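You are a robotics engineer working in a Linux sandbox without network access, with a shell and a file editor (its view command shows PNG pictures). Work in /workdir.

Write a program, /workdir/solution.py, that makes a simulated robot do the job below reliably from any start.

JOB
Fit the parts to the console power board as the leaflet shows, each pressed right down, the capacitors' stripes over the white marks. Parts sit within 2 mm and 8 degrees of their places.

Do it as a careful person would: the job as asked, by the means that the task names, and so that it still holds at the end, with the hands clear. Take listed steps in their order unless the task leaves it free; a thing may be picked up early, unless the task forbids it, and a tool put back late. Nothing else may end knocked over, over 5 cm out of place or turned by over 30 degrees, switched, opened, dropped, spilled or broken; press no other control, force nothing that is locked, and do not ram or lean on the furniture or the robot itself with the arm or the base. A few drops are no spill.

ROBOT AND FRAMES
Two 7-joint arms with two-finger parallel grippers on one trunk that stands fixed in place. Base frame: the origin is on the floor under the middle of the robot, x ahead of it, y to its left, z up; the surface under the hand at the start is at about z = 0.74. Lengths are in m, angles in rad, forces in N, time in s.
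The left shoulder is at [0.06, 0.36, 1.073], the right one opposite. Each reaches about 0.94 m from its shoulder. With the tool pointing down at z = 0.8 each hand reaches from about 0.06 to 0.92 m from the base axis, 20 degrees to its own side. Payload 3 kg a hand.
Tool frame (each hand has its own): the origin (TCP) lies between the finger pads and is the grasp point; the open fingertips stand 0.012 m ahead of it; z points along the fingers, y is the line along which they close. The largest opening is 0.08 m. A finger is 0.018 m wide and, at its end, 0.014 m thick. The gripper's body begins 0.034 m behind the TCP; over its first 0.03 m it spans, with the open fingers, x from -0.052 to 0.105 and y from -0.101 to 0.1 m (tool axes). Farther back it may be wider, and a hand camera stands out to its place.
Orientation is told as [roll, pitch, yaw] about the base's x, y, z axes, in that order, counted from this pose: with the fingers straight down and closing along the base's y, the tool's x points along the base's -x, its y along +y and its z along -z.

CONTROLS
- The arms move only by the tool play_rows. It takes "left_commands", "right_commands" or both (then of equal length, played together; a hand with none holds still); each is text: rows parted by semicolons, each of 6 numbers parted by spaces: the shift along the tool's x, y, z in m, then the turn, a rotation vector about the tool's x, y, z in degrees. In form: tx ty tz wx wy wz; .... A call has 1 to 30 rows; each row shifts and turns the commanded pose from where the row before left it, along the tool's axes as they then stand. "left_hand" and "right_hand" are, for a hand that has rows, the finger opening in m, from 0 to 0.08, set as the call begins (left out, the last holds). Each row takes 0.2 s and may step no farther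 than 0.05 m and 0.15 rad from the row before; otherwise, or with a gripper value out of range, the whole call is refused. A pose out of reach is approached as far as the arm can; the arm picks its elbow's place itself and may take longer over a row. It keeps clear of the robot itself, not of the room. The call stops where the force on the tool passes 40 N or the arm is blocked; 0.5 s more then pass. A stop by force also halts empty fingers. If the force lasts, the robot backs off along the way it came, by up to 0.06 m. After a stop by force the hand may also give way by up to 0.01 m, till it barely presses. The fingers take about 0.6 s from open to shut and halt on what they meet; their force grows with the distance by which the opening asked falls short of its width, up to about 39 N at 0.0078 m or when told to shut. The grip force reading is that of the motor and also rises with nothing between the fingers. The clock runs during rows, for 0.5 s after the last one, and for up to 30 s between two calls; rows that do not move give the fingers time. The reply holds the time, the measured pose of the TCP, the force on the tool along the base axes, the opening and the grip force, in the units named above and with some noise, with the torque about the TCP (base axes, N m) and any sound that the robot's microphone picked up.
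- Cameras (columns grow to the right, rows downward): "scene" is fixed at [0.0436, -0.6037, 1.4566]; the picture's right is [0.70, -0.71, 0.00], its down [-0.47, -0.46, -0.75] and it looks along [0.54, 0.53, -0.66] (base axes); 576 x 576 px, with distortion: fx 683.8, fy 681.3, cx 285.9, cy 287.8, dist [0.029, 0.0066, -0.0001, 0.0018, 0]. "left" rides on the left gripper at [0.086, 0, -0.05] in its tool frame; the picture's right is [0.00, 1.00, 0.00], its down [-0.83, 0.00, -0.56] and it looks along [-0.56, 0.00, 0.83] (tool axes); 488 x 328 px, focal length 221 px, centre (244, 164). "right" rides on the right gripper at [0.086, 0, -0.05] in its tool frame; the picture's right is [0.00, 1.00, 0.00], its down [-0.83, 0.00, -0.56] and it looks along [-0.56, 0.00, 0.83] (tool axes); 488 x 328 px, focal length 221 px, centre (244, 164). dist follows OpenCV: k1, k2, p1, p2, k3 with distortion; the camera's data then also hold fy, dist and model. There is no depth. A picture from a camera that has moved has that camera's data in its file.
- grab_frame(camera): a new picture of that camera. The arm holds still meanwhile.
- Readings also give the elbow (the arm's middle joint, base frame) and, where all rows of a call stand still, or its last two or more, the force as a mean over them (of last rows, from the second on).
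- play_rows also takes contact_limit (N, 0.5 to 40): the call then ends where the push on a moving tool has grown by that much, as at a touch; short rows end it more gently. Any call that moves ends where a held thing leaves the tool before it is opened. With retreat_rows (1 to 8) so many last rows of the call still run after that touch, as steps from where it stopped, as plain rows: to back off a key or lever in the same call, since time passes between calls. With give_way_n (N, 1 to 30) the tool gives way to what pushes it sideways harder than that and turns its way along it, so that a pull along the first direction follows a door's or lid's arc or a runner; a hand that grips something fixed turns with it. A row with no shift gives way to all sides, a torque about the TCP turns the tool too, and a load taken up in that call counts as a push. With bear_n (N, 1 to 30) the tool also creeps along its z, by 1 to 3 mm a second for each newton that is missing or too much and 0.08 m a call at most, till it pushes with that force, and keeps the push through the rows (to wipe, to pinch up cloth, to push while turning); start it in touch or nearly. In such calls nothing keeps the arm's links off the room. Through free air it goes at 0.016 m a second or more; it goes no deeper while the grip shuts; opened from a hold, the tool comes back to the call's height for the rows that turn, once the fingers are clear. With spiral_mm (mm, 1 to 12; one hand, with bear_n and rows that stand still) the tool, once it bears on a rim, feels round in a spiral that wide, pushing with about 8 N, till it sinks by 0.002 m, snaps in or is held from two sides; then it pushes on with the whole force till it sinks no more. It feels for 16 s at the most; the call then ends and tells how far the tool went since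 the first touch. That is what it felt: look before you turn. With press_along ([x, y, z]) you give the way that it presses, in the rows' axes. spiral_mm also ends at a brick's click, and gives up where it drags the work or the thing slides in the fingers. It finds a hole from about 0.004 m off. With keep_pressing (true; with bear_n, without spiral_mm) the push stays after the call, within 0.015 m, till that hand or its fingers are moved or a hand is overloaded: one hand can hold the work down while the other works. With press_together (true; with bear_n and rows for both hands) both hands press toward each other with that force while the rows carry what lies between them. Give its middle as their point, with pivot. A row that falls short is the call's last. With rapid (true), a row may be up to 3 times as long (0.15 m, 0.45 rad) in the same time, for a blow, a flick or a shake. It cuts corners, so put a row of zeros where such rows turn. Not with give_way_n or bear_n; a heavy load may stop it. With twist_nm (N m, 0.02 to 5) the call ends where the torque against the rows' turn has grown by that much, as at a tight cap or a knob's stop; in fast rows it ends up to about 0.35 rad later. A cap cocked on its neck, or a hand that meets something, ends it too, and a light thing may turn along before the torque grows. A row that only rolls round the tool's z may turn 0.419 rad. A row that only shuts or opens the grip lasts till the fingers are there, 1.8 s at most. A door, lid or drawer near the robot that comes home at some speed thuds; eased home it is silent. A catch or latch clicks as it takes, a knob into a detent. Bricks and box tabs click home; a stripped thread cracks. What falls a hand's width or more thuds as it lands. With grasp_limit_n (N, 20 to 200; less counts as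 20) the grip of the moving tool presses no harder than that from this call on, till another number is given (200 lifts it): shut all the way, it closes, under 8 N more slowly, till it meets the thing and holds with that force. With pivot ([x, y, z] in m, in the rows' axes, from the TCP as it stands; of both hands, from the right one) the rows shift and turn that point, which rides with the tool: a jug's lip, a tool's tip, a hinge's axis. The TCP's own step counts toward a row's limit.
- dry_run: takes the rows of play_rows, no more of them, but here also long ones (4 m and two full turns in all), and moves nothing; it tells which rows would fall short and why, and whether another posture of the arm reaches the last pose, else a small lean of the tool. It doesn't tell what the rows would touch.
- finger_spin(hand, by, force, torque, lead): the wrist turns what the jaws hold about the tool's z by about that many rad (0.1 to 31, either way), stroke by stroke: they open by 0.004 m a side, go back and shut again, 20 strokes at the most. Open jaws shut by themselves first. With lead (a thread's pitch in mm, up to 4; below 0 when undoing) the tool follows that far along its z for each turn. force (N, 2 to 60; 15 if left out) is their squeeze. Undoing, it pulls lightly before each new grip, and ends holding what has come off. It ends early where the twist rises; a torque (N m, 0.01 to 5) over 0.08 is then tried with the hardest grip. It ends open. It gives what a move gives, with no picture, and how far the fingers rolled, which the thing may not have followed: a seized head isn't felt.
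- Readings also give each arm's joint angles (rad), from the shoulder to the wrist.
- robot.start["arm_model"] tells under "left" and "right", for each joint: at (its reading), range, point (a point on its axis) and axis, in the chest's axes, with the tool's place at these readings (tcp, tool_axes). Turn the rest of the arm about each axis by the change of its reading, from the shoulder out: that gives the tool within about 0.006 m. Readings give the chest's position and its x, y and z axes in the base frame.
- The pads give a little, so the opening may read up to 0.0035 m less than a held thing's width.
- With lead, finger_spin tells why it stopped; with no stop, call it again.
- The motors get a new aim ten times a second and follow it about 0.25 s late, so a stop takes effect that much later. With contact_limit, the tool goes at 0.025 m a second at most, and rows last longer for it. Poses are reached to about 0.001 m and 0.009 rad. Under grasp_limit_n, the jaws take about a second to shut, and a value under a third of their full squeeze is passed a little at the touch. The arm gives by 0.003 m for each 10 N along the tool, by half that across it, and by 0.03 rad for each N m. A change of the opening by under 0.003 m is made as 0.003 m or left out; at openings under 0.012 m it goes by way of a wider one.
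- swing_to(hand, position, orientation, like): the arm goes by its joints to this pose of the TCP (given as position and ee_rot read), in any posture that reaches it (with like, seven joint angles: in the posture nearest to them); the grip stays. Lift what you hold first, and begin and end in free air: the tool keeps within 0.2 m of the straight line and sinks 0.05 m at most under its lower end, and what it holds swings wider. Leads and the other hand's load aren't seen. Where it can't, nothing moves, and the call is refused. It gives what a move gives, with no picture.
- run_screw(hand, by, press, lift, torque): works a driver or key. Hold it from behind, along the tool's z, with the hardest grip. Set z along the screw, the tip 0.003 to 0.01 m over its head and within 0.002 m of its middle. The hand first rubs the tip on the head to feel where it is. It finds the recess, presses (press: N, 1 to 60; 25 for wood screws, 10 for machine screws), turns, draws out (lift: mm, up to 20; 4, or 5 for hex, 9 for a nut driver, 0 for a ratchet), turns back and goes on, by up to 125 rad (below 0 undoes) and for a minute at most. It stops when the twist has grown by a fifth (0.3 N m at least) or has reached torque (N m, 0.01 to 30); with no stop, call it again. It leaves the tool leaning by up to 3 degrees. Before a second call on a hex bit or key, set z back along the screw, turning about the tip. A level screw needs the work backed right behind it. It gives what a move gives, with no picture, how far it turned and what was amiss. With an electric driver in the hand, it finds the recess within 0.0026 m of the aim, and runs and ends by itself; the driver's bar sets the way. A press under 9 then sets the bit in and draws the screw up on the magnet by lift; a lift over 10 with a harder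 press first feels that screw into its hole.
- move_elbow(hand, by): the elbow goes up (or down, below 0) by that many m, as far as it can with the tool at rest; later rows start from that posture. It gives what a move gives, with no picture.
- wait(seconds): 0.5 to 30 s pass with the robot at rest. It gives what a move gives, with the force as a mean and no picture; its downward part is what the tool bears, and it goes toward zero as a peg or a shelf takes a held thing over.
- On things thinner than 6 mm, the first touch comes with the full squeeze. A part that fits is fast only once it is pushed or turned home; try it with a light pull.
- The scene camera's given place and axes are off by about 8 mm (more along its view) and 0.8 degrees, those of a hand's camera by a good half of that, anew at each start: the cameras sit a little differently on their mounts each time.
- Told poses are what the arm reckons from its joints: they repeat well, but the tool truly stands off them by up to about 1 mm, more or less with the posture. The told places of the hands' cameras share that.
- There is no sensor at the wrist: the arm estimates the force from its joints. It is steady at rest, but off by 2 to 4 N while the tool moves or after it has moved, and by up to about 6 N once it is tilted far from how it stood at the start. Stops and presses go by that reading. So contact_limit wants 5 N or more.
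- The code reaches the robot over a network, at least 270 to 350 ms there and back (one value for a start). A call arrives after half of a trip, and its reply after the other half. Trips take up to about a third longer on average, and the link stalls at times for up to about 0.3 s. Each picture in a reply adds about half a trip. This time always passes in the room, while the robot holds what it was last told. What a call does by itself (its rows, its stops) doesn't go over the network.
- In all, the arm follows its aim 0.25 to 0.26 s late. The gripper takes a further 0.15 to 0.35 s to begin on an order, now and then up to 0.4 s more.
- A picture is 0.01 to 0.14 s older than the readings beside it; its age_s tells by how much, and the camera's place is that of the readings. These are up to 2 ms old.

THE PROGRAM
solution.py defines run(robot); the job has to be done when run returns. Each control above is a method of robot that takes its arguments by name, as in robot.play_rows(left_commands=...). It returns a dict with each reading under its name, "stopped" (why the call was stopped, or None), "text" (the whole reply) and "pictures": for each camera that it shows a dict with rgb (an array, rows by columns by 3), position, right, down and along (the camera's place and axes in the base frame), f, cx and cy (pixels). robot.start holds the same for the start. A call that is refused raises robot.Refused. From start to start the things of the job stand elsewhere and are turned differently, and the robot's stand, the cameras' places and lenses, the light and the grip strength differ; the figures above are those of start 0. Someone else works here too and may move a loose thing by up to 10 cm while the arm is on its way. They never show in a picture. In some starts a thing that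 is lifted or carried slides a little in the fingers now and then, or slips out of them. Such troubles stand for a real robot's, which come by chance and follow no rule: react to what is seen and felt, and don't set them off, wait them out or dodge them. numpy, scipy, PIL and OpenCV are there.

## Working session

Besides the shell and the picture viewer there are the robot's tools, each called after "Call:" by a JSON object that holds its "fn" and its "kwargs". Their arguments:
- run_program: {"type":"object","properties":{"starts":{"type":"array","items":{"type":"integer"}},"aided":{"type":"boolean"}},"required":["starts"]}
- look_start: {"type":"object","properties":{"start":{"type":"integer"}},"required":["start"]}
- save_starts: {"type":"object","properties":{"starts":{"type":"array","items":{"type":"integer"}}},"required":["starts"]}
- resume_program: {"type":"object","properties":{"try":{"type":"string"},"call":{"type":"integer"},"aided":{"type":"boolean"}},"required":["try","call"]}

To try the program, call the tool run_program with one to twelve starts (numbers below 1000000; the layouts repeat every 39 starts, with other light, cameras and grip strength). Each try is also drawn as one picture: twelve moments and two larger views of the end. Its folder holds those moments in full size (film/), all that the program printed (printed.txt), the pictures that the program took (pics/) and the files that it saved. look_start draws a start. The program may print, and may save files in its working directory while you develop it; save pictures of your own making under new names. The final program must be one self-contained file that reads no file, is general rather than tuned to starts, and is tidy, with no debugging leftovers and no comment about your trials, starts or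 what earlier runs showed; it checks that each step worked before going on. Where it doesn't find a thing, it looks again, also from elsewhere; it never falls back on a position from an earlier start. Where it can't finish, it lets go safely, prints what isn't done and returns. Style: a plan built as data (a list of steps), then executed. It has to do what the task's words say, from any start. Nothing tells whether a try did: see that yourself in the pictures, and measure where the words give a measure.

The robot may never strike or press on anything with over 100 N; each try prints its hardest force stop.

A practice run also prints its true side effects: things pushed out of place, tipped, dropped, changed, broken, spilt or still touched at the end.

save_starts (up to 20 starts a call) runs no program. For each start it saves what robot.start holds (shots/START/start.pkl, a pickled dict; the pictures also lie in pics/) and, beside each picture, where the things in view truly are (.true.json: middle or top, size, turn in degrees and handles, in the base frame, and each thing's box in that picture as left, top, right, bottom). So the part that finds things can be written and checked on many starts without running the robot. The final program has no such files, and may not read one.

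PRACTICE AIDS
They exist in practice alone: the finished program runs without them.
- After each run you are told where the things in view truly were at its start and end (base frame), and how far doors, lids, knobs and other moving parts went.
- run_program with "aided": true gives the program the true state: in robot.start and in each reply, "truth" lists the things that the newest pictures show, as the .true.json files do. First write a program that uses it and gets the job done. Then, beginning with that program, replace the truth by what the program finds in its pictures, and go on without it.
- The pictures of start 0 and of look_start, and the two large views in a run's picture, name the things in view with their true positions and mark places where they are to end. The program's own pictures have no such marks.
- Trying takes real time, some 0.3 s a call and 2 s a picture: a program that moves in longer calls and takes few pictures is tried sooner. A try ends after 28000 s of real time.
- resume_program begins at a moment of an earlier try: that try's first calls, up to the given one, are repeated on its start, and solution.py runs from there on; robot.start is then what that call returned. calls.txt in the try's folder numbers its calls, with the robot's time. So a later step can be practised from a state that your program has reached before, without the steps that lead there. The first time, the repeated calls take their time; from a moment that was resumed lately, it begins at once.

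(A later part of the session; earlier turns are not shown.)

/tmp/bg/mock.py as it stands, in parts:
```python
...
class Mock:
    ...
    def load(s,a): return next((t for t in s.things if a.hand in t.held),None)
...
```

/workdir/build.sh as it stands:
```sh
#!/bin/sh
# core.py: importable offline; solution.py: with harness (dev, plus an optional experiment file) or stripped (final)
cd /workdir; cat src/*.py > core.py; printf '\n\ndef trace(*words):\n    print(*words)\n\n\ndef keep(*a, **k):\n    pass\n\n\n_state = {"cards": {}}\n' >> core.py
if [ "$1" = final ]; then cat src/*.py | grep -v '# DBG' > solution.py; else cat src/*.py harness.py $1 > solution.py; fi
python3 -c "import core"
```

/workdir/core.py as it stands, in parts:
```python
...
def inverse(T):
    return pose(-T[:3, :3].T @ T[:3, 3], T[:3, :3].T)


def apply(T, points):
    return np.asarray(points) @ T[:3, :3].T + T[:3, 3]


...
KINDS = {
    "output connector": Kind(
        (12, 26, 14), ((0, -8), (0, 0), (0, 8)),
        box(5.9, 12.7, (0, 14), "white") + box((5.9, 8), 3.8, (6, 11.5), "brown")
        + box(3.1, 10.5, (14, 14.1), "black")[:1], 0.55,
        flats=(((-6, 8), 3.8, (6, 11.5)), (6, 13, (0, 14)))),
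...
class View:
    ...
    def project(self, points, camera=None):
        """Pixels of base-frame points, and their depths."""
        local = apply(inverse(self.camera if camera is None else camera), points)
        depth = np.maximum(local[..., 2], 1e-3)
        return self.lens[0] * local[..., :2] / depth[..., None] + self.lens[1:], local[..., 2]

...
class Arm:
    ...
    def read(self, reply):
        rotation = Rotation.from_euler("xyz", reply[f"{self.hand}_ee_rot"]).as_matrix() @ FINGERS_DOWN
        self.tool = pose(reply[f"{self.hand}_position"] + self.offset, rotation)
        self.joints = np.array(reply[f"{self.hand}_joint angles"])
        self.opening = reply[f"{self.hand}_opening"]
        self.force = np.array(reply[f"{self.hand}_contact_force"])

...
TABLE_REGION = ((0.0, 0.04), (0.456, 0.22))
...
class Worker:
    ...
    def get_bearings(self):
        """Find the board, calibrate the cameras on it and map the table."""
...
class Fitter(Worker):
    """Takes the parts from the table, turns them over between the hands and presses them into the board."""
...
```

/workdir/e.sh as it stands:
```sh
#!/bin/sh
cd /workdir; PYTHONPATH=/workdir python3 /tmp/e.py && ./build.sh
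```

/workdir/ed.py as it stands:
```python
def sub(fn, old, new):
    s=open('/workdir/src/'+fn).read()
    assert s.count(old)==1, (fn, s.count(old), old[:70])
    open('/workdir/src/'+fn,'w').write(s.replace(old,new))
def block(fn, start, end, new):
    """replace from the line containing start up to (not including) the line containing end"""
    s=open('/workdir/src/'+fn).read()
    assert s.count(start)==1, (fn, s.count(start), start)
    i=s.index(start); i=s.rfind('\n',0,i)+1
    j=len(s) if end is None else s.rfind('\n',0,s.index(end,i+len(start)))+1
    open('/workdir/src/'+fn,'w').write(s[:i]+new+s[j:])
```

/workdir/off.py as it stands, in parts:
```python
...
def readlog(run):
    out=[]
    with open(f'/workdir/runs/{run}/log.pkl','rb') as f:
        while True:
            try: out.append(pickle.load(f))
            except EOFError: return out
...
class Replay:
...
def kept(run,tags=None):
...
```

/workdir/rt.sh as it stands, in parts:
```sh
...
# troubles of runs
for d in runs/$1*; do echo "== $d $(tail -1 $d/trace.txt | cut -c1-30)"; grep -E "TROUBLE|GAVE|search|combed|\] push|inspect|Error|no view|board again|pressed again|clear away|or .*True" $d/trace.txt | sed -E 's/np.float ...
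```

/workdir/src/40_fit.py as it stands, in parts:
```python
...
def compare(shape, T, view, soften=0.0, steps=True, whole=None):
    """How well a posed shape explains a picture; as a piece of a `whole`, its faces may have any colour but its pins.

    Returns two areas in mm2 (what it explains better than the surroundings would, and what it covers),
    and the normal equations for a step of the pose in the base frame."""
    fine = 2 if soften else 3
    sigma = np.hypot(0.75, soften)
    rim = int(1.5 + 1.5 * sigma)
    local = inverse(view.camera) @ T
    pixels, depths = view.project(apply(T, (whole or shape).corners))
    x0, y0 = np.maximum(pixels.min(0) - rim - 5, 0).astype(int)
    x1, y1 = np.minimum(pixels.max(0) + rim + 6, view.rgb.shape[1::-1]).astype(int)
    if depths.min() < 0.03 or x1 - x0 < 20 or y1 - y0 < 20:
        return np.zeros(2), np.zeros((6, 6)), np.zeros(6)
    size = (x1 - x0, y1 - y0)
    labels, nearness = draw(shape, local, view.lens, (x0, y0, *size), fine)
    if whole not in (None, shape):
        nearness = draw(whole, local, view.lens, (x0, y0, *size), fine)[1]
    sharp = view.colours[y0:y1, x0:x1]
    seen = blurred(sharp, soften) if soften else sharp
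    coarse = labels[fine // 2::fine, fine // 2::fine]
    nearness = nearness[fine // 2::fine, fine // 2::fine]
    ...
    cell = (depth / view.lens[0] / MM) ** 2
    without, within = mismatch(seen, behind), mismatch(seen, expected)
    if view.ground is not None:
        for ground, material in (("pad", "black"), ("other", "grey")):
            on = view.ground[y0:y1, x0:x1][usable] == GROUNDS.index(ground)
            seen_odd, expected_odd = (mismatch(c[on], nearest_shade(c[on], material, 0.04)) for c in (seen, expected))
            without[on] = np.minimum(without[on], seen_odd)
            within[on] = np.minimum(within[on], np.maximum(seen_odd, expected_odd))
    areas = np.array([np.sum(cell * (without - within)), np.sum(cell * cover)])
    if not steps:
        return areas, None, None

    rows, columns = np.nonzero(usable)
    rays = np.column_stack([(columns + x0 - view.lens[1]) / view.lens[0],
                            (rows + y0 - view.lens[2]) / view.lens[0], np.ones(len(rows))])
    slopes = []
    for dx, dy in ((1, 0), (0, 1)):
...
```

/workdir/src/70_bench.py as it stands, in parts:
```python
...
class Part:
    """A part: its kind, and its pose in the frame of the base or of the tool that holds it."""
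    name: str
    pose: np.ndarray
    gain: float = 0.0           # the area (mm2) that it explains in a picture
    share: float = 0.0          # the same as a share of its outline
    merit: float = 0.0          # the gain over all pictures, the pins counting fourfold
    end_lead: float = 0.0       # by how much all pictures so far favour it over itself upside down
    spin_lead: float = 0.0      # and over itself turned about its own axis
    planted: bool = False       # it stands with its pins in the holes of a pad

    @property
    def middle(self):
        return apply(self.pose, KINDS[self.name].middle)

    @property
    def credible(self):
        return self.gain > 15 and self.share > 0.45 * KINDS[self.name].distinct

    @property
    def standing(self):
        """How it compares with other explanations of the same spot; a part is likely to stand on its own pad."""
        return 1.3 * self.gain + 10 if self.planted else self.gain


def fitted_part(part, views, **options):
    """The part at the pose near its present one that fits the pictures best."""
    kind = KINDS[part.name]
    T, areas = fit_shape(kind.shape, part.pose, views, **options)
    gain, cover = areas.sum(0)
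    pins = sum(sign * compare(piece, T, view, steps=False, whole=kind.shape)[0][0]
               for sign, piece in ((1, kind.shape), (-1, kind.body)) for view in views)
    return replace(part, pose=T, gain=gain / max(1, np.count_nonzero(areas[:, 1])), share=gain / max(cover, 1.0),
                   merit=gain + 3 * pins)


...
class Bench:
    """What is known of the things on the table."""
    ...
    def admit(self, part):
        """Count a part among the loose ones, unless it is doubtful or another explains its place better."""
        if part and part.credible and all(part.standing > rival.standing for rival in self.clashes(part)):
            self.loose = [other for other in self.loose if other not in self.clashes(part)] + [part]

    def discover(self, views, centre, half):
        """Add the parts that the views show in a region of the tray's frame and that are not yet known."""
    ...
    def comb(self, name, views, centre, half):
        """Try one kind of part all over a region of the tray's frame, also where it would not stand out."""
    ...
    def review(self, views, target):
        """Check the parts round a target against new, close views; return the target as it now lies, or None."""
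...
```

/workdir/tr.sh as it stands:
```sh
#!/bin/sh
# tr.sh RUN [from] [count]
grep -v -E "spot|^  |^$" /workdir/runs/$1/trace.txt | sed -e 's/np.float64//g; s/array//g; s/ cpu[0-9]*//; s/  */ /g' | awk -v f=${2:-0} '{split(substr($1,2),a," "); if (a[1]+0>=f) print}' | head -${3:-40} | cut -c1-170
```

```bash
cd /workdir && export OMP_NUM_THREADS=1 OPENBLAS_NUM_THREADS=1; cat > /tmp/e.py <<'E'
from ed import *
sub('40_fit.py','return np.zeros(2), np.zeros((6, 6)), np.zeros(6)','return np.zeros(3), np.zeros((6, 6)), np.zeros(6)')
sub('40_fit.py','areas = np.array([np.sum(cell * (without - within)), np.sum(cell * cover)])','areas = np.array([without - within, cover, without]) @ cell')
sub('40_fit.py','Returns two areas in mm2 (what it explains better than the surroundings would, and what it covers),\n    and the normal','Returns three areas in mm2 (what it explains better than the surroundings would, what it covers, and what the\n    surroundings leave unexplained there), and the normal')
sub('70_bench.py','    gain, cover = areas.sum(0)','    gain, cover, odd = areas.sum(0)')
sub('70_bench.py','                   merit=gain + 3 * pins)','                   grade=gain / max(odd, 1.0), merit=gain + 3 * pins)')
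sub('70_bench.py','    merit: float = 0.0 ','    grade: float = 0.0          # and as a share of what stands out there\n    merit: float = 0.0 ')
E
./e.sh; grep -n "areas\|compare(" src/*.py | grep -v "^src/50" ; cat > t49.py <<'E'
# candidates offered to admit(): true or phantom, gain, share, grade
from off import *
import glob,os
def job(run):
    out=[]
    log=readlog(run)
    state={'call':0,'tag':''}
    def truth_at(call):
        D=[]
        for n,a,r in log[max(0,call-70):call+1]:
            D+=[t for t in r.get('truth',[]) if t['name'] in KINDS]
        return D
    ident=Bench.identify
    def spy(self,names,views,point,reach):
        p=ident(self,names,views,point,reach)
        if p and p.gain>10:
            ok=any(t['name']==p.name and np.linalg.norm(p.middle-t['centre'])<.012 for t in truth_at(state['call']))
            near=any(np.linalg.norm(p.middle-t['centre'])<.025 for t in truth_at(state['call']))
            out.append((run,state['tag'],state['call'],p.name,ok,near,p.gain,p.share,p.grade,len(views),p.planted,p.middle,apply(inverse(self.tray),p.middle)))
        return p
    Bench.identify=spy
    core.trace=lambda *a:0
    try:
        R=Replay(run,False); F=Fitter(R); state.update(call=70,tag='start'); F.get_bearings()
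        for tag,c,V,th in kept(run,['review','survey','search']):
            B=th['bench']; state.update(call=c,tag=tag)
            if tag=='review' and th['before'].name=='transistor heat sink':
                part=min(B.loose,key=lambda p:np.linalg.norm(p.middle-th['before'].middle)); B.review(V,part)
            if tag=='survey' and c<750:
                B.loose=[]; B.discover(V,*TABLE_REGION); B.comb('transistor heat sink',V,*TABLE_REGION)
    except KeyboardInterrupt as e: print(run,e)
    Bench.identify=ident
    return out
if __name__=='__main__':
    from multiprocessing import Pool
    runs=sorted(os.path.basename(d) for pre in sys.argv[1].split(',') for d in glob.glob(f'runs/{pre}*'))
    pickle.dump(sum(Pool(2).map(job,runs,1),[]),open('/tmp/cands.pkl','wb'))
E
time python t49.py 019,015
```

```text
src/40_fit.py:141:def compare(shape, T, view, soften=0.0, steps=True, whole=None):
src/40_fit.py:144:    Returns three areas in mm2 (what it explains better than the surroundings would, what it covers, and what the
src/40_fit.py:190:    areas = np.array([without - within, cover, without]) @ cell
src/40_fit.py:192:        return areas, None, None
src/40_fit.py:209:    return areas, jacobian.T @ jacobian, jacobian.T @ error
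src/40_fit.py:213:    """The pose near T at which a shape fits the pictures best, and the areas of `compare` for each picture.
src/40_fit.py:222:        results = [compare(shape, T, view, soften) for view in views]
src/40_fit.py:227:    return T, np.array([compare(shape, T, view, steps=False)[0] for view in views])
src/70_bench.py:48:    T, areas = fit_shape(kind.shape, part.pose, views, **options)
src/70_bench.py:49:    gain, cover, odd = areas.sum(0)
src/70_bench.py:50:    pins = sum(sign * compare(piece, T, view, steps=False, whole=kind.shape)[0][0]
src/70_bench.py:52:    return replace(part, pose=T, gain=gain / max(1, np.count_nonzero(areas[:, 1])), share=gain / max(cover, 1.0),
src/70_bench.py:65:        poses.sort(key=lambda T: -sum(compare(kind.shape, T, view, 0.7, False)[0][0] for view in views))
real	9m28.023s
user	18m26.778s
sys	0m4.211s
```

```bash
cd /workdir && cat > t50.py <<'E'
import pickle,numpy as np
from core import *
np.set_printoptions(precision=0,suppress=True,linewidth=170)
C=pickle.load(open('/tmp/cands.pkl','rb'))
for name in KINDS:
    for ok in (True,False):
        S=[c for c in C if c[3]==name and c[4]==ok and (ok or not c[5]) and not c[10]]
        if not S: continue
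        sh=np.array([c[7]/KINDS[name].distinct for c in S]); gr=np.array([c[8] for c in S])
        print(f'{name[:14]:14s} ok={ok} n={len(S)} share/d',np.percentile(sh*100,[0,10,50,90,100]),'grade',np.percentile(gr*100,[0,10,50,90,100]))
print()
for c in C:
    if c[3]=='transistor heat sink' and ((c[4] and c[7]<0.25) or (not c[4] and (c[8]>0.33 or c[7]>0.17))):
        print(c[0],c[1],c[2],'TRUE' if c[4] else 'near' if c[5] else 'ph',f'g {c[6]:.0f} sh {c[7]:.2f} gr {c[8]:.2f} v{c[9]}',c[10],c[12]*1e3)
E
python t50.py
```

```text
output connect ok=True n=20 share/d [ 57.  91. 111. 134. 148.] grade [52. 60. 74. 82. 86.]
output connect ok=False n=14 share/d [ 3.  5.  9. 17. 23.] grade [12. 17. 58. 89. 90.]
mains connecto ok=True n=20 share/d [108. 114. 155. 176. 189.] grade [50. 52. 67. 77. 83.]
film capacitor ok=True n=16 share/d [ 91. 103. 111. 116. 116.] grade [56. 65. 70. 74. 75.]
bridge rectifi ok=False n=1 share/d [60. 60. 60. 60. 60.] grade [50. 50. 50. 50. 50.]
copper choke   ok=True n=21 share/d [ 82.  94. 106. 122. 122.] grade [37. 44. 52. 60. 61.]
transformer    ok=True n=22 share/d [ 87.  94. 105. 113. 117.] grade [48. 50. 55. 60. 61.]
small capacito ok=True n=57 share/d [ 61.  90. 130. 160. 191.] grade [19. 28. 40. 48. 57.]
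transistor hea ok=True n=69 share/d [ 16.  29.  66. 120. 158.] grade [16. 22. 40. 62. 73.]
transistor hea ok=False n=117 share/d [ 2.  3. 15. 44. 91.] grade [ 9. 26. 59. 84. 97.]
large capacito ok=True n=49 share/d [ 67. 117. 144. 178. 236.] grade [20. 42. 49. 61. 75.]
large capacito ok=False n=5 share/d [ 8. 12. 24. 52. 69.] grade [10. 12. 16. 60. 78.]

015_start12 start 70 TRUE g 322 sh 0.23 gr 0.34 v4 False [-310.  -21.    9.]
015_start12 review 639 ph g 42 sh 0.05 gr 0.41 v2 False [-358.   10.    6.]
015_start12 review 639 ph g 50 sh 0.10 gr 0.70 v1 False [-367.  107.   12.]
015_start12 review 645 TRUE g 255 sh 0.22 gr 0.34 v2 False [-311.  -21.    7.]
015_start12 review 645 ph g 48 sh 0.06 gr 0.43 v2 False [-349.  -65.    6.]
015_start12 review 645 ph g 165 sh 0.17 gr 0.87 v1 False [-416.  -33.   13.]
015_start13 start 70 ph g 19 sh 0.02 gr 0.75 v2 False [468. 200.  15.]
015_start2 start 70 ph g 28 sh 0.02 gr 0.73 v1 False [444. 273.   8.]
015_start2 start 70 ph g 86 sh 0.07 gr 0.77 v2 False [-449.  153.    8.]
015_start2 start 70 ph g 87 sh 0.07 gr 0.77 v2 False [-448.  167.    8.]
015_start3 start 70 ph g 14 sh 0.01 gr 0.61 v2 False [-419.  243.   -1.]
015_start3 start 70 ph g 170 sh 0.13 gr 0.96 v2 False [-453.  251.   -2.]
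015_start3 start 70 ph g 73 sh 0.06 gr 0.93 v2 False [453. 242.   8.]
015_start3 review 591 ph g 76 sh 0.07 gr 0.76 v1 False [-347.  -24.   -0.]
015_start7 start 70 TRUE g 316 sh 0.22 gr 0.50 v3 False [ 120. -158.    7.]
019_start1 review 581 ph g 71 sh 0.08 gr 0.76 v1 False [-328.  -69.   23.]
019_start17 start 70 TRUE g 340 sh 0.25 gr 0.46 v3 False [ -40. -157.    6.]
019_start17 start 70 ph g 42 sh 0.04 gr 0.63 v2 False [463.  -9.   8.]
019_start17 survey 476 ph g 13 sh 0.01 gr 0.58 v1 False [ 450. -134.   -1.]
019_start17 survey 476 ph g 25 sh 0.02 gr 0.50 v1 False [ 439. -154.   -1.]
019_start17 survey 476 ph g 174 sh 0.16 gr 0.85 v2 False [-449.  146.    8.]
019_start17 survey 476 ph g 245 sh 0.20 gr 0.80 v2 False [-449. -155.    8.]
019_start17 survey 476 ph g 294 sh 0.25 gr 0.80 v2 False [-468. -134.    7.]
019_start17 survey 476 ph g 119 sh 0.11 gr 0.44 v3 False [-468.  -86.   10.]
019_start17 survey 476 ph g 40 sh 0.06 gr 0.52 v4 False [-470.  107.    1.]
019_start17 survey 476 ph g 164 sh 0.15 gr 0.85 v2 False [-449.  146.    8.]
019_start17 survey 476 ph g 38 sh 0.03 gr 0.59 v2 False [-449.  173.    8.]
019_start17 survey 476 ph g 32 sh 0.05 gr 0.53 v2 False [-360. -165.   14.]
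019_start17 survey 476 ph g 139 sh 0.13 gr 0.56 v3 False [-364. -149.   15.]
019_start17 survey 476 ph g 42 sh 0.03 gr 0.65 v4 False [-420.  -58.   -2.]
019_start17 survey 476 ph g 80 sh 0.07 gr 0.66 v4 False [-419.   24.   14.]
019_start17 survey 476 ph g 80 sh 0.07 gr 0.70 v3 False [-388.   80.   15.]
019_start17 survey 476 ph g 147 sh 0.21 gr 0.76 v2 False [  28. -164.   19.]
019_start17 survey 476 ph g 75 sh 0.13 gr 0.59 v4 False [  51. -164.   17.]
019_start17 survey 476 ph g 166 sh 0.22 gr 0.41 v2 False [ 303. -193.   16.]
019_start17 survey 476 ph g 32 sh 0.04 gr 0.65 v2 False [382. 160.  14.]
019_start17 survey 476 ph g 31 sh 0.03 gr 0.54 v2 False [388. 189.  14.]
019_start18 start 70 TRUE g 186 sh 0.14 gr 0.28 v4 False [-346.  -24.    1.]
019_start18 survey 645 TRUE g 134 sh 0.10 gr 0.22 v4 False [-347.  -23.    0.]
019_start18 survey 645 ph g 16 sh 0.01 gr 0.52 v1 False [ 454. -139.   -1.]
019_start18 survey 645 ph g 78 sh 0.13 gr 0.89 v1 False [336. 271.  14.]
019_start18 survey 645 ph g 88 sh 0.09 gr 0.76 v1 False [350. 274.   8.]
019_start18 survey 645 ph g 62 sh 0.07 gr 0.75 v2 False [-422. -163.   14.]
019_start18 survey 645 ph g 131 sh 0.12 gr 0.38 v3 False [-464. -148.    9.]
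019_start18 survey 645 ph g 145 sh 0.15 gr 0.62 v3 False [-466.  -86.   13.]
019_start18 survey 645 ph g 100 sh 0.09 gr 0.76 v2 False [-388.  -91.   14.]
019_start18 survey 645 TRUE g 153 sh 0.12 gr 0.25 v4 False [-347.  -24.    2.]
019_start18 survey 645 TRUE g 121 sh 0.09 gr 0.19 v4 False [-349.  -23.   -1.]
019_start18 survey 645 ph g 40 sh 0.06 gr 0.81 v2 False [-356.  100.   -1.]
019_start18 survey 645 ph g 76 sh 0.11 gr 0.85 v2 False [-424.  113.   15.]
019_start18 survey 645 TRUE g 148 sh 0.13 gr 0.25 v4 False [-345.  -24.    2.]
019_start18 survey 645 TRUE g 162 sh 0.13 gr 0.27 v4 False [-346.  -24.    2.]
019_start18 survey 645 ph g 109 sh 0.10 gr 0.97 v2 False [-360.  251.   15.]
019_start18 survey 645 ph g 49 sh 0.04 gr 0.59 v2 False [247. 165.   1.]
019_start18 survey 645 ph g 25 sh 0.03 gr 0.72 v2 False [298. 276.  15.]
019_start18 survey 645 ph g 40 sh 0.06 gr 0.70 v3 False [375. 161.  15.]
019_start18 survey 689 TRUE g 179 sh 0.13 gr 0.31 v3 False [-346.  -23.    2.]
019_start18 survey 689 ph g 230 sh 0.18 gr 0.96 v1 False [-350.  277.    0.]
019_start18 survey 689 ph g 205 sh 0.18 gr 0.91 v2 False [-465.   61.    7.]
019_start18 survey 689 ph g 77 sh 0.05 gr 0.84 v2 False [-461.  154.   -1.]
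019_start18 survey 689 ph g 81 sh 0.07 gr 0.75 v2 False [-461.  164.   -2.]
019_start18 survey 689 TRUE g 107 sh 0.08 gr 0.22 v2 False [-351.  -21.    4.]
019_start18 survey 689 ph g 75 sh 0.06 gr 0.61 v2 False [-356.   38.   -1.]
019_start18 survey 689 ph g 27 sh 0.04 gr 0.62 v2 False [-355.  131.   -1.]
019_start18 survey 689 ph g 20 sh 0.01 gr 0.40 v2 False [-415.  161.    6.]
019_start18 survey 689 TRUE g 154 sh 0.11 gr 0.24 v2 False [-347.  -21.   -2.]
019_start18 survey 689 TRUE g 162 sh 0.12 gr 0.26 v3 False [-346.  -23.    1.]
019_start18 survey 689 ph g 35 sh 0.04 gr 0.43 v4 False [350. -67.  13.]
019_start18 survey 689 ph g 65 sh 0.06 gr 0.81 v4 False [413. -54.  14.]
019_start18 survey 689 ph g 17 sh 0.01 gr 0.51 v3 False [382. 223.  15.]
019_start18 survey 689 ph g 118 sh 0.10 gr 0.68 v2 False [ 479. -153.    2.]
019_start18 survey 689 ph g 14 sh 0.01 gr 0.35 v2 False [ 423. -143.   -1.]
019_start18 survey 733 TRUE g 204 sh 0.15 gr 0.31 v4 False [-346.  -23.    2.]
019_start18 survey 733 ph g 188 sh 0.37 gr 0.94 v2 False [-464.   41.   14.]
019_start18 survey 733 ph g 46 sh 0.03 gr 0.48 v3 False [-400. -101.    8.]
019_start18 survey 733 TRUE g 117 sh 0.09 gr 0.18 v3 False [-347.  -23.   -1.]
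019_start18 survey 733 TRUE g 168 sh 0.13 gr 0.26 v4 False [-346.  -23.    2.]
019_start18 survey 733 TRUE g 204 sh 0.16 gr 0.34 v3 False [-346.  -23.    2.]
019_start18 survey 733 ph g 16 sh 0.02 gr 0.47 v2 False [237. 281.  15.]
019_start18 survey 733 ph g 11 sh 0.01 gr 0.34 v3 False [359. -17.  -1.]
019_start18 survey 733 ph g 16 sh 0.02 gr 0.36 v3 False [357. 101.   8.]
019_start18 survey 733 ph g 19 sh 0.02 gr 0.41 v3 False [360. 156.   7.]
019_start18 survey 733 ph g 106 sh 0.08 gr 0.75 v2 False [425. 159.   8.]
019_start18 survey 733 ph g 46 sh 0.06 gr 0.81 v2 False [480. 208.  15.]
019_start18 review 739 ph g 58 sh 0.05 gr 0.60 v2 False [-473.   27.   -0.]
019_start18 review 745 TRUE g 163 sh 0.14 gr 0.24 v2 False [-346.  -24.    3.]
019_start18 review 802 ph g 232 sh 0.19 gr 0.84 v2 False [-472. -144.    2.]
019_start18 review 812 ph g 228 sh 0.20 gr 0.80 v2 False [-479. -144.    4.]
019_start18 review 812 ph g 16 sh 0.02 gr 0.67 v1 False [-437. -114.   15.]
019_start18 review 822 ph g 213 sh 0.18 gr 0.71 v2 False [-480. -141.    4.]
019_start18 review 842 TRUE g 115 sh 0.12 gr 0.21 v2 False [-347.  -24.    3.]
019_start18 review 842 ph g 119 sh 0.10 gr 0.38 v1 False [-426. -122.   10.]
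019_start18 review 842 TRUE g 125 sh 0.12 gr 0.21 v2 False [-347.  -25.    2.]
019_start18 review 905 ph g 120 sh 0.10 gr 0.76 v2 False [-470. -153.    0.]
019_start18 review 922 TRUE g 123 sh 0.11 gr 0.20 v2 False [-347.  -23.    4.]
019_start18 review 922 TRUE g 153 sh 0.13 gr 0.24 v2 False [-345.  -24.    2.]
019_start18 review 922 ph g 13 sh 0.03 gr 0.72 v1 False [-384. -105.   14.]
019_start19 survey 254 ph g 13 sh 0.01 gr 0.56 v1 False [ 442. -139.   -1.]
019_start19 survey 254 ph g 48 sh 0.04 gr 0.60 v1 False [ 438. -155.   -1.]
019_start19 survey 254 ph g 50 sh 0.06 gr 0.62 v2 False [-465.  119.    0.]
019_start19 survey 254 ph g 245 sh 0.19 gr 0.79 v2 False [-445. -150.    9.]
019_start19 survey 254 ph g 417 sh 0.34 gr 0.86 v2 False [-467. -135.    7.]
019_start19 survey 254 ph g 140 sh 0.14 gr 0.54 v3 False [-467.  -84.   13.]
019_start19 survey 254 ph g 37 sh 0.05 gr 0.58 v2 False [-467.  115.    1.]
019_start19 survey 254 ph g 22 sh 0.03 gr 0.34 v2 False [-360. -163.   14.]
019_start19 survey 254 ph g 42 sh 0.03 gr 0.57 v4 False [-356.  -46.   -2.]
019_start19 survey 254 ph g 91 sh 0.08 gr 0.75 v4 False [-414.    5.   13.]
019_start19 survey 254 ph g 147 sh 0.12 gr 0.83 v4 False [-395.   75.   10.]
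019_start19 survey 254 ph g 31 sh 0.04 gr 0.66 v3 False [-420.  102.    8.]
019_start19 survey 254 ph g 62 sh 0.06 gr 0.83 v3 False [-358.  251.   15.]
019_start19 survey 254 ph g 37 sh 0.06 gr 0.39 v4 False [-239.  157.    8.]
019_start19 survey 254 ph g 32 sh 0.03 gr 0.48 v2 False [238. 165.  -0.]
019_start22 review 607 TRUE g 132 sh 0.12 gr 0.22 v2 False [  85. -148.    9.]
019_start22 review 607 TRUE g 147 sh 0.13 gr 0.24 v2 False [  85. -147.    9.]
019_start22 review 629 TRUE g 174 sh 0.15 gr 0.28 v2 False [  86. -146.    8.]
019_start22 review 629 TRUE g 200 sh 0.18 gr 0.32 v2 False [  86. -146.    7.]
019_start24 start 70 ph g 33 sh 0.03 gr 0.42 v2 False [-446.  143.    8.]
019_start24 review 603 ph g 44 sh 0.04 gr 0.48 v1 False [-362.   82.   12.]
019_start6 start 70 TRUE g 287 sh 0.23 gr 0.33 v3 False [-327.   85.    8.]
019_start6 review 517 TRUE g 171 sh 0.15 gr 0.23 v2 False [-328.   86.    6.]
019_start6 review 517 TRUE g 164 sh 0.14 gr 0.21 v2 False [-328.   87.    6.]
019_start6 review 517 ph g 162 sh 0.24 gr 0.77 v1 False [-321.  176.   10.]
019_start6 review 523 ph g 14 sh 0.02 gr 0.40 v1 False [-395.   73.   16.]
019_start6 review 529 TRUE g 242 sh 0.22 gr 0.36 v2 False [-328.   86.    6.]
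019_start6 review 529 ph g 17 sh 0.03 gr 0.33 v1 False [-335.  179.    9.]
019_start6 review 529 ph g 80 sh 0.07 gr 0.45 v1 False [-392.  143.   16.]
019_start7 review 735 TRUE g 42 sh 0.06 gr 0.16 v2 False [ 116. -162.    9.]
```

```bash
cd /workdir && export OMP_NUM_THREADS=1 OPENBLAS_NUM_THREADS=1; python - <<'E'
s=open('t49.py').read()
s=s.replace("p.middle,apply(inverse(self.tray),p.middle)))","p.middle,apply(inverse(self.tray),p.middle),p.pose,[crop(v,p) for v in views]))")
s=s.replace("def job(run):","""def crop(v,p):
    px,d=v.project(apply(p.pose,KINDS[p.name].shape.corners))
    x0,y0=np.clip(px.min(0)-22,0,(460,300)).astype(int); x1,y1=np.maximum(np.minimum(px.max(0)+23,(488,328)).astype(int),(x0+21,y0+21))
    w=np.s_[y0:y1,x0:x1]
    return dict(hand=v.hand,rgb=v.rgb[w].copy(),lens=v.lens-(0,x0,y0),camera=v.camera,tool=v.tool,opening=v.opening,colours=v.colours[w].astype(np.float16),hidden=v.hidden[w].astype(np.float16),ground=v.ground[w].copy())
def job(run):""")
s=s.replace("if tag=='review' and th['before'].name=='transistor heat sink':","if tag=='review' and th['before'].name in ('transistor heat sink','disc varistor','bridge rectifier'):")
open('t49.py','w').write(s)
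E
cp core.py /tmp/core_bak.py; (python t49.py 019,015 > /tmp/t49.out 2>&1 &) ; sed -n '/^class View/,/^def /p' src/*.py | head -50; ./tr.sh 019_start17 172 22; echo; ./tr.sh 019_start27 176 16
```

```text
class View:
    """One picture of a hand's camera, with the pose and opening of that hand."""
    hand: str
    rgb: np.ndarray
    lens: np.ndarray            # f, cx, cy
    camera: np.ndarray
    tool: np.ndarray
    opening: float
    colours: np.ndarray = None  # the picture without the camera's cast
    hidden: np.ndarray = None   # inverse depth of what may stand in front of a part
    ground: np.ndarray = None   # which of GROUNDS each pixel shows where no part lies
    dim: float = 1.0            # how much darker than usual a part may show, as under a hand

    def project(self, points, camera=None):
        """Pixels of base-frame points, and their depths."""
        local = apply(inverse(self.camera if camera is None else camera), points)
        depth = np.maximum(local[..., 2], 1e-3)
        return self.lens[0] * local[..., :2] / depth[..., None] + self.lens[1:], local[..., 2]

    def sample(self, image, points):
        """The image's values at base-frame points, and whether each point is in the picture."""
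        pixels, depths = self.project(points)
        limits = np.array(image.shape[1::-1]) - 1
        inside = np.all((pixels > 0) & (pixels < limits), -1) & (depths > 0.02)
        at = np.clip(np.round(pixels), 0, limits).astype(int)
        inside &= self.hidden[at[..., 1], at[..., 0]] * depths < 1
        return image[at[..., 1], at[..., 0]], inside

    def flat(self, image, plane, centre, half, step):
        """The image as it falls on the z = 0 plane of a pose: columns along x, rows along y."""
        size = np.round(2 * np.asarray(half) / step).astype(int) + 1
        warp = self.warp(plane, np.subtract(centre, half), step)
        return cv2.warpPerspective(image, warp, tuple(size), flags=cv2.INTER_LINEAR | cv2.WARP_INVERSE_MAP)

    def warp(self, plane, corner, step):
        """The homography from a grid on the z = 0 plane of a pose to the picture."""
        f, cx, cy = self.lens
        grid = np.array([[step, 0, corner[0]], [0, step, corner[1]], [0, 0, 1]])
        return np.array([[f, 0, cx], [0, f, cy], [0, 0, 1]]) @ (inverse(self.camera) @ plane)[:3, [0, 1, 3]] @ grid


def print_of_board(centre, half, step, angle=0.0):
[172 309s] spin 415 211 180 had 444 now 285
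[172 309s] ends 415 245 had 348 now 251
[172 309s] measure [-0.05 19.4 0.02] [-3.03 -0.54 -2.35] 210 0.46
[172 309s] hand over [ 0. 0. 14.5] [-1. 0. 0.] 1.0
[176 314s] settle [ 0.05 1.05 0.08 -0.24 -0.16 -0.1 ] [ 0.05 -0.32 0.55 0.49 0.07 -0.08]
[177 316s] settle [ 0.05 -0.32 0.55 0.49 0.07 -0.08] [-0.54 0.03 -0.91 -0.38 0.29 0.12]
[178 317s] close in [-0.27 0.18 -0.65]
[179 318s] settle [-0.27 0.18 -0.65 -0.38 0.29 0.12] [-0.21 -0.1 -0.43 -0.24 -0.27 0.22]
[180 321s] grip 20.2 of 18.0
[187 334s] slide 6.0 [0.49 0.32 3.23] [ 0.03 2.05 -0.05] 0.43
[187 334s] TROUBLE the part has slid in the fingers
[187 334s] inspect [ 0. -60. 120.] 4
[195 347s] spin 175 195 180 had 285 now 60
[195 347s] ends 175 189 had 251 now 65
[195 347s] measure [-0.11 0.15 -0.03] [-1.14 4.02 -3.23] 92 0.35
[195 347s] TROUBLE the part sits otherwise in the fingers than was planned
[195 347s] set down 2.0 [ 29. -100. 12.] ((90.0), ([-0.87, 0. , 0. ]))
[201 362s] reply: stopped in row 5 (left hand): the force on the tool changed by as much as was asked; the commanded pose now li []
[211 381s] spin 598 372 179 had 0 now 226
[211 381s] ends 598 374 had 0 now 223
[211 381s] review mains connector [328.6 -15.72 759.6 ] [ 0. -1. 0.01] 224 0.49 False 226
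[211 381s] fetch J1 1.5 right (([-0. , -6.22, -4.66]), ([0. , 0.91, 0.41]), (0.32), (0.032))

[176 293s] close in [ 0.14 0.11 -0.32]
[177 295s] grip 20.4 of 18.0
[185 312s] slide 3.9 [-4.38 1.24 0.92] [0.07 5.82 0. ] -0.03
[185 312s] TROUBLE the part has slid in the fingers
[185 312s] inspect [ 0. -60. 120.] 4
[193 325s] spin 177 213 180 had 332 now 44
[193 325s] ends 177 203 had 280 now 53
[193 325s] measure [-0.09 0.99 -0.01] [-0. 4.67 -2.85] 92 0.35
[193 325s] TROUBLE the part sits otherwise in the fingers than was planned
[193 325s] set down 2.2 [ 29. -100. 12.] ((180.0), ([-0. , -0.87, 0. ]))
[200 347s] reply: stopped in row 4 (left hand): the force on the tool changed by as much as was asked; the commanded pose now li []
[210 370s] spin 792 373 180 had 0 now 419
[210 370s] ends 792 378 had 0 now 414
[210 370s] review mains connector [ 319.84 -112.31 759.54] [-0. -1. -0.01] 246 0.5 False 419
[210 370s] fetch J1 1.9 right (([-0. , -6.8 , -4.37]), ([0. , 0.98, 0.21]), (0.33), (0.032))
[213 377s] hover [-0.18 0.15 0.04] 0.5 258 0.55
```

```bash
cd /workdir && export OMP_NUM_THREADS=1 OPENBLAS_NUM_THREADS=1; cat sk.py; sed -n '/^KINDS/,$p' src/20_models.py; grep -n "mains" -A12 src/20_models.py | head -60; ./tr.sh 019_start17 150 14; grep -h "grip" runs/01[59]*/trace.txt | grep "of 18.0" | sed 's/.*grip//' | sort | uniq -c
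```

```text
# sk.py RUN TAG [calls..]: overlay kept fits
from off import *
import os
run,tag=sys.argv[1:3]; calls=[int(a) for a in sys.argv[3:]]
ims=[]
for t,call,V,th in kept(run,[tag]):
    if calls and call not in calls: continue
    p=th.get(os.environ.get('W','after'),th.get('before'))
    for v in V:
        ims.append(overlay(v,[],p.middle,50,3,True)); ims.append(overlay(v,[(KINDS[p.name].shape,p.pose)],p.middle,50,3))
        cv2.putText(ims[-2],str(call),(3,14),0,0.5,(0,255,255))
sheet(ims[:16],4)
KINDS = {
    "output connector": Kind(
        (12, 26, 14), ((0, -8), (0, 0), (0, 8)),
        box(5.9, 12.7, (0, 14), "white") + box((5.9, 8), 3.8, (6, 11.5), "brown")
        + box(3.1, 10.5, (14, 14.1), "black")[:1], 0.55,
        flats=(((-6, 8), 3.8, (6, 11.5)), (6, 13, (0, 14)))),
    "mains connector": Kind(
        (18, 24, 16), ((5, -7), (5, 7), (-5, 0)),
        box(8.6, 11.6, (0, 15.7), "black") + box((-8.2, -4.2), 10.8, (15.7, 15.9), "white")[:1], 0.3),
    "film capacitor": Kind(
        (26, 11, 19), ((-11.25, 0), (11.25, 0)),
        box(13, 5.5, (0, 19), "yellow"), 0.6, either_way=True),
    "disc varistor": Kind(
        (18, 6, 20), ((-5, 0), (5, 0)),
        prism(1, ring(9, 16, (11, 0)), -2, 2, "blue", smooth=True)
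        + prism(1, ring(7.8, 16, (11, 0)), -3, 3, "blue", smooth=True)
        + box(7, 2, (0, 5), "blue"), 0.4,
        either_way=True, flats=((9, 2, (3, 15)), (6.5, 3, (5, 19)))),
    "bridge rectifier": Kind(
        (22, 6, 19), ((-7.5, 0), (-2.5, 0), (2.5, 0), (7.5, 0)),
        prism(1, [(0, -11), (15, -11), (19, -7), (19, 11), (0, 11)], -2.5, 2.5, "black")
        + box((-6.5, -0.5), 2.2, (18.9, 19.1), "red"), 0.12,
        flats=((11, 2.5, (0, 15)), (11, 2.5, (0, 19)))),
    "copper choke": Kind(
        (26, 20, 25), ((-9, -6.5), (-9, 6.5), (9, -6.5), (9, 6.5)),
        box(13, 10, (0, 2.5), "black") + box((-12, -9.5), 7, (2.5, 24), "black")
        + box((9.5, 12), 7, (2.5, 24), "black") + box(1.2, 10, (2.5, 25), "white")
        + prism(0, ring(9, 16, (0, 14)), -9.5, 9.5, "copper", smooth=True), 0.4,
        either_way=True, flats=((12, 7, (0, 24)), (2, 10, (0, 25)))),
    "transformer": Kind(
        (34, 30, 28), ((-13, -11), (-13, 11), (13, -5), (13, 5)),
        box(17, 15, (0, 3), "black") + prism(2, rounded(16, 10.5, 4), 3, 24, "red", smooth=True)
        + box(6, 15, (3, 28), "yellow") + box((-13.5, -9), 6.5, (23.9, 24.1), "white"), 0.48,
        flats=((16, 7, (3, 24)), (6, 15, (0, 28)))),
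    "small capacitor": Kind(
        (16, 16, 25), ((0, -3.75), (0, 3.75)),
        can(8, 25, "green", "gold", "gold print", 28), 0.2, round=True),
    "transistor heat sink": Kind(
        (36, 14, 32), ((-12.5, 0), (12.5, 0), (0, -4.5)),
        box(18, (-2, 1), (0, 32), "metal") + box(6, (-7, -2), (3, 19), "black")
        + [face for x in np.linspace(-17.3, 17.3, 7) for face in box((x - 0.7, x + 0.7), (1, 9), (0, 32), "metal")], 0.4,
        flats=((18, (-2, 9), (0, 32)), (18, (-7, 9), (0, 32)))),
    "large capacitor": Kind(
        (22, 22, 36), ((0, -5), (0, 5)),
        can(11, 36, "black", "stripe", "white print", 41), 0.22, round=True),
}

# The footprints printed on the board, from the middle of its upper face.
PLACES = {
    "J2": ("output connector", (99, 2)),
    "J1": ("mains connector", (-96, -34)),
    "C1": ("film capacitor", (-88, 40)),
    "RV1": ("disc varistor", (-90, 4)),
    "D1": ("bridge rectifier", (-44, 2)),
    "L1": ("copper choke", (-44, 38)),
    "T1": ("transformer", (26, -4)),
    "C4": ("small capacitor", (68, 36)),
    "C5": ("small capacitor", (68, 2)),
    "C6": ("small capacitor", (68, -32)),
    "Q1": ("transistor heat sink", (12, 42)),
    "C2": ("large capacitor", (-54, -34)),
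    "C3": ("large capacitor", (-16, -34)),
}


# The tray, from the middle of its mat: its foam pads (middle, size) and the ticket on it.
TRAY_HALF = np.array([0.33, 0.15])
MAT_THICKNESS, PAD_HEIGHT, BOARD_HEIGHT = 8 * MM, 9 * MM, 18 * MM
PADS = [((-280, 80), (32, 26)), ((-220, 80), (24, 24)), ((-160, 80), (34, 28)), ((160, 80), (24, 24)),
        ((220, 80), (19, 34)), ((-220, 10), (30, 30)), ((-160, 10), (22, 44)), ((160, 10), (42, 38)),
        ((220, 10), (30, 30)), ((-220, -60), (26, 14)), ((-160, -60), (24, 24)), ((160, -60), (30, 14)),
        ((220, -60), (34, 22))]
BOARD_HALF = np.array([0.119, 0.069])


def finger_shape(opening):
    """Both fingers in the tool frame."""
    tip = [(-6, -8.7), (9.3, -8.7), (12, -6), (12, 6), (9.3, 8.7), (-6, 8.7)]
    faces = []
    for side in (1, -1):
        gap = opening / MM / 2
        for low, high, material in ((0, 8.6, "black"), (8.6, 14.3, "finger")):
            faces += prism(1, tip, *sorted(side * (gap + y) for y in (low, high)), material)
        for outline, half in (([(19, -26), (26, -26), (14.5, -6), (8, -6)], 9.5),
                              ([(13, -40), (26, -40), (26, -26), (13, -26)], 10.5)):
            faces += prism(0, ((np.array(outline) + (gap, 0)) * (side, 1))[::side], -half, half, "finger")
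    return Shape(faces)

117:    "mains connector": Kind(
118-        (18, 24, 16), ((5, -7), (5, 7), (-5, 0)),
119-        box(8.6, 11.6, (0, 15.7), "black") + box((-8.2, -4.2), 10.8, (15.7, 15.9), "white")[:1], 0.3),
120-    "film capacitor": Kind(
121-        (26, 11, 19), ((-11.25, 0), (11.25, 0)),
122-        box(13, 5.5, (0, 19), "yellow"), 0.6, either_way=True),
123-    "disc varistor": Kind(
124-        (18, 6, 20), ((-5, 0), (5, 0)),
125-        prism(1, ring(9, 16, (11, 0)), -2, 2, "blue", smooth=True)
126-        + prism(1, ring(7.8, 16, (11, 0)), -3, 3, "blue", smooth=True)
127-        + box(7, 2, (0, 5), "blue"), 0.4,
128-        either_way=True, flats=((9, 2, (3, 15)), (6.5, 3, (5, 19)))),
129-    "bridge rectifier": Kind(
--
161:    "J1": ("mains connector", (-96, -34)),
162-    "C1": ("film capacitor", (-88, 40)),
163-    "RV1": ("disc varistor", (-90, 4)),
164-    "D1": ("bridge rectifier", (-44, 2)),
165-    "L1": ("copper choke", (-44, 38)),
166-    "T1": ("transformer", (26, -4)),
167-    "C4": ("small capacitor", (68, 36)),
168-    "C5": ("small capacitor", (68, 2)),
169-    "C6": ("small capacitor", (68, -32)),
170-    "Q1": ("transistor heat sink", (12, 42)),
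171-    "C2": ("large capacitor", (-54, -34)),
172-    "C3": ("large capacitor", (-16, -34)),
173-}
[152 276s] spin 771 327 180 had 0 now 444
[152 276s] ends 771 423 had 0 now 348
[152 276s] review mains connector [350.25 10.99 756.48] [ 1. 0.01 -0.02] 259 0.49 False 444
[152 276s] fetch J1 0.3 right (([ 6.8 , -0. , 3.13]), ([-0.98, 0. , 0.21]), (1.0), (0.038))
[155 282s] hover [ 0.26 -0.25 0.03] 0.0 268 0.51
[157 286s] settle [-1.17 -0.55 -1.68 -0.01 0.02 0.06] [-0.46 0.56 0.42 -0.01 0.02 0.06]
[158 287s] settle [-0.46 0.56 0.42 -0.01 0.02 0.06] [ 0.59 -0.44 0.02 -0.01 0.02 0.06]
[159 289s] close in [-0.3 -0.57 -0.08]
[160 290s] settle [-0.3 -0.57 -0.08 -0.01 0.02 0.06] [ 0.54 0.13 -0.45 -0.01 0.02 0.06]
[161 291s] settle [ 0.54 0.13 -0.45 -0.01 0.02 0.06] [ 0.75 0.34 0.63 -0.11 -0.04 -0.44]
[162 293s] grip 23.3 of 24.0
[163 294s] draw out [ 0.2 0.5 -1.6] 0.5 3.8
[164 297s] meet [ 0. -60. 85.]
[172 309s] spin 415 211 180 had 444 now 285
      1  16.2 of 18.0
      1  16.5 of 18.0
      1  17.0 of 18.0
      2  17.1 of 18.0
      1  17.2 of 18.0
      6  17.3 of 18.0
      7  17.4 of 18.0
      4  17.5 of 18.0
      1  20.2 of 18.0
      1  20.4 of 18.0
      1  20.5 of 18.0
      1  21.9 of 18.0
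      1  22.1 of 18.0
```

```bash
cd /workdir && export OMP_NUM_THREADS=1 OPENBLAS_NUM_THREADS=1; python sk.py 019_start17 measure 172 195;  grep -B14 -E "grip 2[0-2].. of 18.0" runs/01[59]*/trace.txt | grep -E "grip|measure|hand over|fetch" | sed -e 's/np.float64//g; s/array//g; s/ cpu[0-9]*//; s/  */ /g; s/runs.//; s/trace.txt//'
```

```text
015_start11/-[147 253s] fetch J1 1.8 left (([-0. , -0. , -7.5]), ([0., 0., 1.]), (0.24), (0.032))
015_start11/:[158 280s] grip 21.9 of 18.0
015_start13/-[121 205s] fetch J1 1.0 right (([ 0., 0., 16.]), ([ 0., 0., -1.]), (1.0), (0.032))
015_start13/:[130 222s] grip 22.1 of 18.0
019_start17/-[162 293s] grip 23.3 of 24.0
019_start17/-[172 309s] measure [-0.05 19.4 0.02] [-3.03 -0.54 -2.35] 210 0.46
019_start17/-[172 309s] hand over [ 0. 0. 14.5] [-1. 0. 0.] 1.0
019_start17/:[180 321s] grip 20.2 of 18.0
019_start18/-[161 284s] grip 23.5 of 24.0
019_start18/-[171 296s] measure [-0.06 19.9 -0.02] [-2.92 -0.15 -1.65] 225 0.48
019_start18/-[171 296s] hand over [ 0. 0. 14.5] [-1. 0. 0.] 1.0
019_start18/:[178 306s] grip 20.5 of 18.0
019_start27/-[160 269s] grip 23.3 of 24.0
019_start27/-[170 284s] measure [ 0.12 16.9 0.07] [-1.9 -0.81 -0.8 ] 171 0.39
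019_start27/-[170 284s] hand over [ 0. 0. 14.5] [-1. 0. 0.] 1.0
019_start27/:[177 295s] grip 20.4 of 18.0
```

View /workdir/v/a.png

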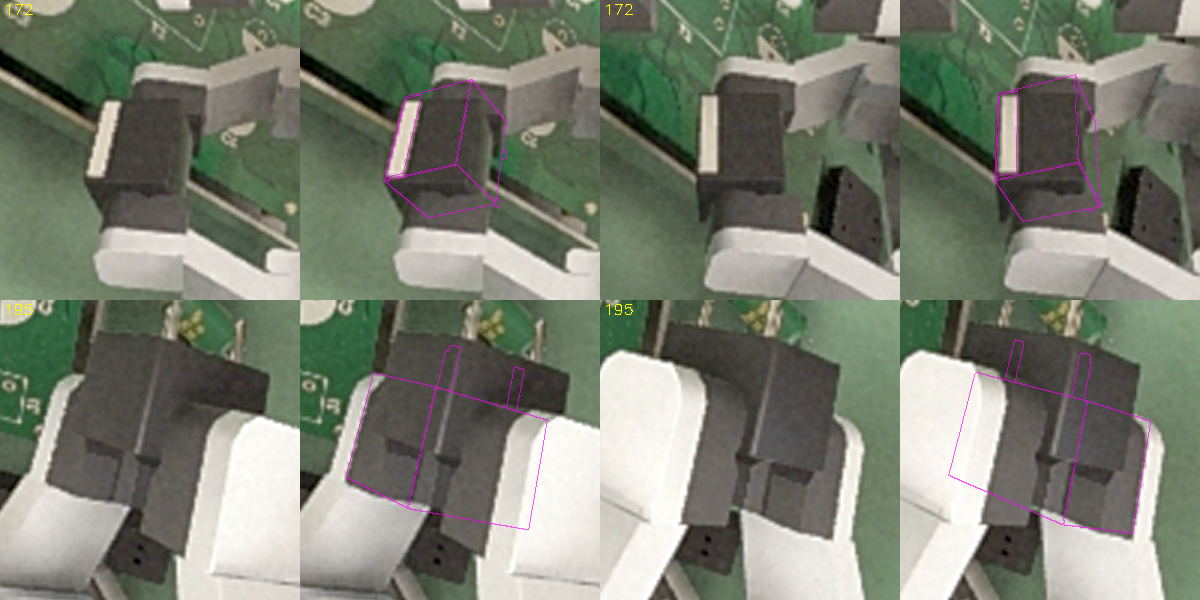

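```bash
cd /workdir && cat t43.py | head -40; cat harness.py; cat /tmp/t49.out; ls -la /tmp/cands.pkl
```

```text
# parts that changed place while no hand held them (aided runs)
from off import *
import glob
for d in sorted(glob.glob(f'runs/{sys.argv[1]}*')):
    run=d[5:]; known=[]; last=None; print('==',run); near={}
    for i,(n,a,r) in enumerate(readlog(run)):
        if 'left_position' in r: last=r
        tips=[np.array(last[h+'_position']) for h in HANDS]
        for k in known: k['near']=min(k['near'],*(np.linalg.norm(t-k['centre']) for t in tips))
        if n not in('grab_frame','start'): continue
        T=[t for t in r.get('truth',[]) if t['name'] in KINDS or t['name'] in('leaflet','green job tray','console power board')]
        new=[]; same=[]
        for t in T:
            m=[k for k in known if k['name']==t['name'] and np.linalg.norm(np.subtract(k['centre'],t['centre']))<.006]
            if m: m[0].update(t); m[0]['seen']=i; same.append(id(m[0])); m[0]['near']=min(np.linalg.norm(p-m[0]['centre']) for p in tips)
            else: new.append(t)
        for t in new:
            c=[k for k in known if k['name']==t['name'] and id(k) not in same]
            cnt=max(1,sum(k==t['name'] for k,_ in PLACES.values()))
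            dn=min(np.linalg.norm(p-t['centre']) for p in tips)
            if sum(k['name']==t['name'] for k in known)>=cnt and c:
                k=min(c,key=lambda k:np.linalg.norm(np.subtract(k['centre'],t['centre']))-(k['near']<.03))
                if k['near']>.022 and dn>.022: print(f"  {k['seen']}..{i}",t['name'],k['centre'],k['yaw'],k['tilt'],'->',t['centre'],t['yaw'],t['tilt'],'moved',round(1e3*np.linalg.norm(np.subtract(k['centre'],t['centre']))),'nearest tip',round(k['near']*1e3))
                k.update(t); k['seen']=i; k['near']=dn; same.append(id(k))
            else: known.append({**t,'seen':i,'near':dn})


# ---- development harness
import pickle as _pickle, time as _time, traceback as _traceback
np.set_printoptions(precision=2, suppress=True, linewidth=200)
_state = {"calls": 0, "t": 0.0, "rgb": {}, "cards": {}}


def trace(*words):
    with open("trace.txt", "a") as f:
        print(f"[{_state['calls']} {_state['t']:.0f}s cpu{_time.process_time():.0f}]", *words, file=f)


def keep(tag, views, **things):
    import zlib
    slim = []
    for v in views:
        d = dict(vars(v))
        d["call"] = _state["rgb"][zlib.crc32(v.rgb[::7, ::7].tobytes())]
        d["rgb"] = None
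        d["even"] = float(np.std(v.colours[..., 1] / (v.rgb[..., 1] + 1e-3), where=v.rgb[..., 1] > 20)) > 1e-4
        d["card"] = _state["cards"][v.hand]
        d["colours"] = None
        d["hidden"] = v.hidden.astype(np.float16)
        slim.append(d)
    for k, t in things.items():
        if isinstance(t, Part):
            things[k] = dict(vars(t))
        if isinstance(t, Bench):
            things[k] = {**vars(t), "loose": [dict(vars(p)) for p in t.loose]}
    with open("keep.pkl", "ab") as f:
        _pickle.dump(zlib.compress(_pickle.dumps((tag, _state["calls"], slim, things))), f)


class _Proxy:
    def __init__(self, robot):
        self._robot, self.Refused, self._log = robot, robot.Refused, open("log.pkl", "wb")
        self.start = self._keep("start", {}, robot.start)

    def _keep(self, name, args, reply):
        slim = dict(reply)
        slim["pictures"] = {c: {**p, "rgb": cv2.imencode(".png", p["rgb"])[1]} for c, p in (reply.get("pictures") or {}).items()}
        if name == "grab_frame":
            import zlib
            _state["rgb"][zlib.crc32(reply["pictures"][args["camera"]]["rgb"][::7, ::7].tobytes())] = _state["calls"]
        _pickle.dump((name, args, slim), self._log)
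        self._log.flush()
        _state["t"] = reply.get("time", _state["t"])
        if reply.get("stopped") or "heard" in reply.get("text", ""):
            trace("   reply:", str(reply.get("stopped"))[:110], [l for l in reply["text"].split("\n") if "heard" in l or "went" in l])
        return {k: v for k, v in reply.items() if k != "truth"}

    def __getattr__(self, name):
        def call(**args):
            _state["calls"] += 1
            if _state["calls"] > 1050:
                raise RuntimeError("call budget")
            try:
                return self._keep(name, args, getattr(self._robot, name)(**args))
            except self.Refused as e:
                _pickle.dump((name, args, {"refused": str(e)}), self._log)
                raise
        return call


_run = run


def run(robot):
    cv2.setNumThreads(1)
    try:
        _run(_Proxy(robot))
    except Exception:
        trace(_traceback.format_exc())
        print(_traceback.format_exc()[-100:])
    trace("end")
-rw-r--r-- 1 agent agent 98384 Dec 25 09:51 /tmp/cands.pkl
```

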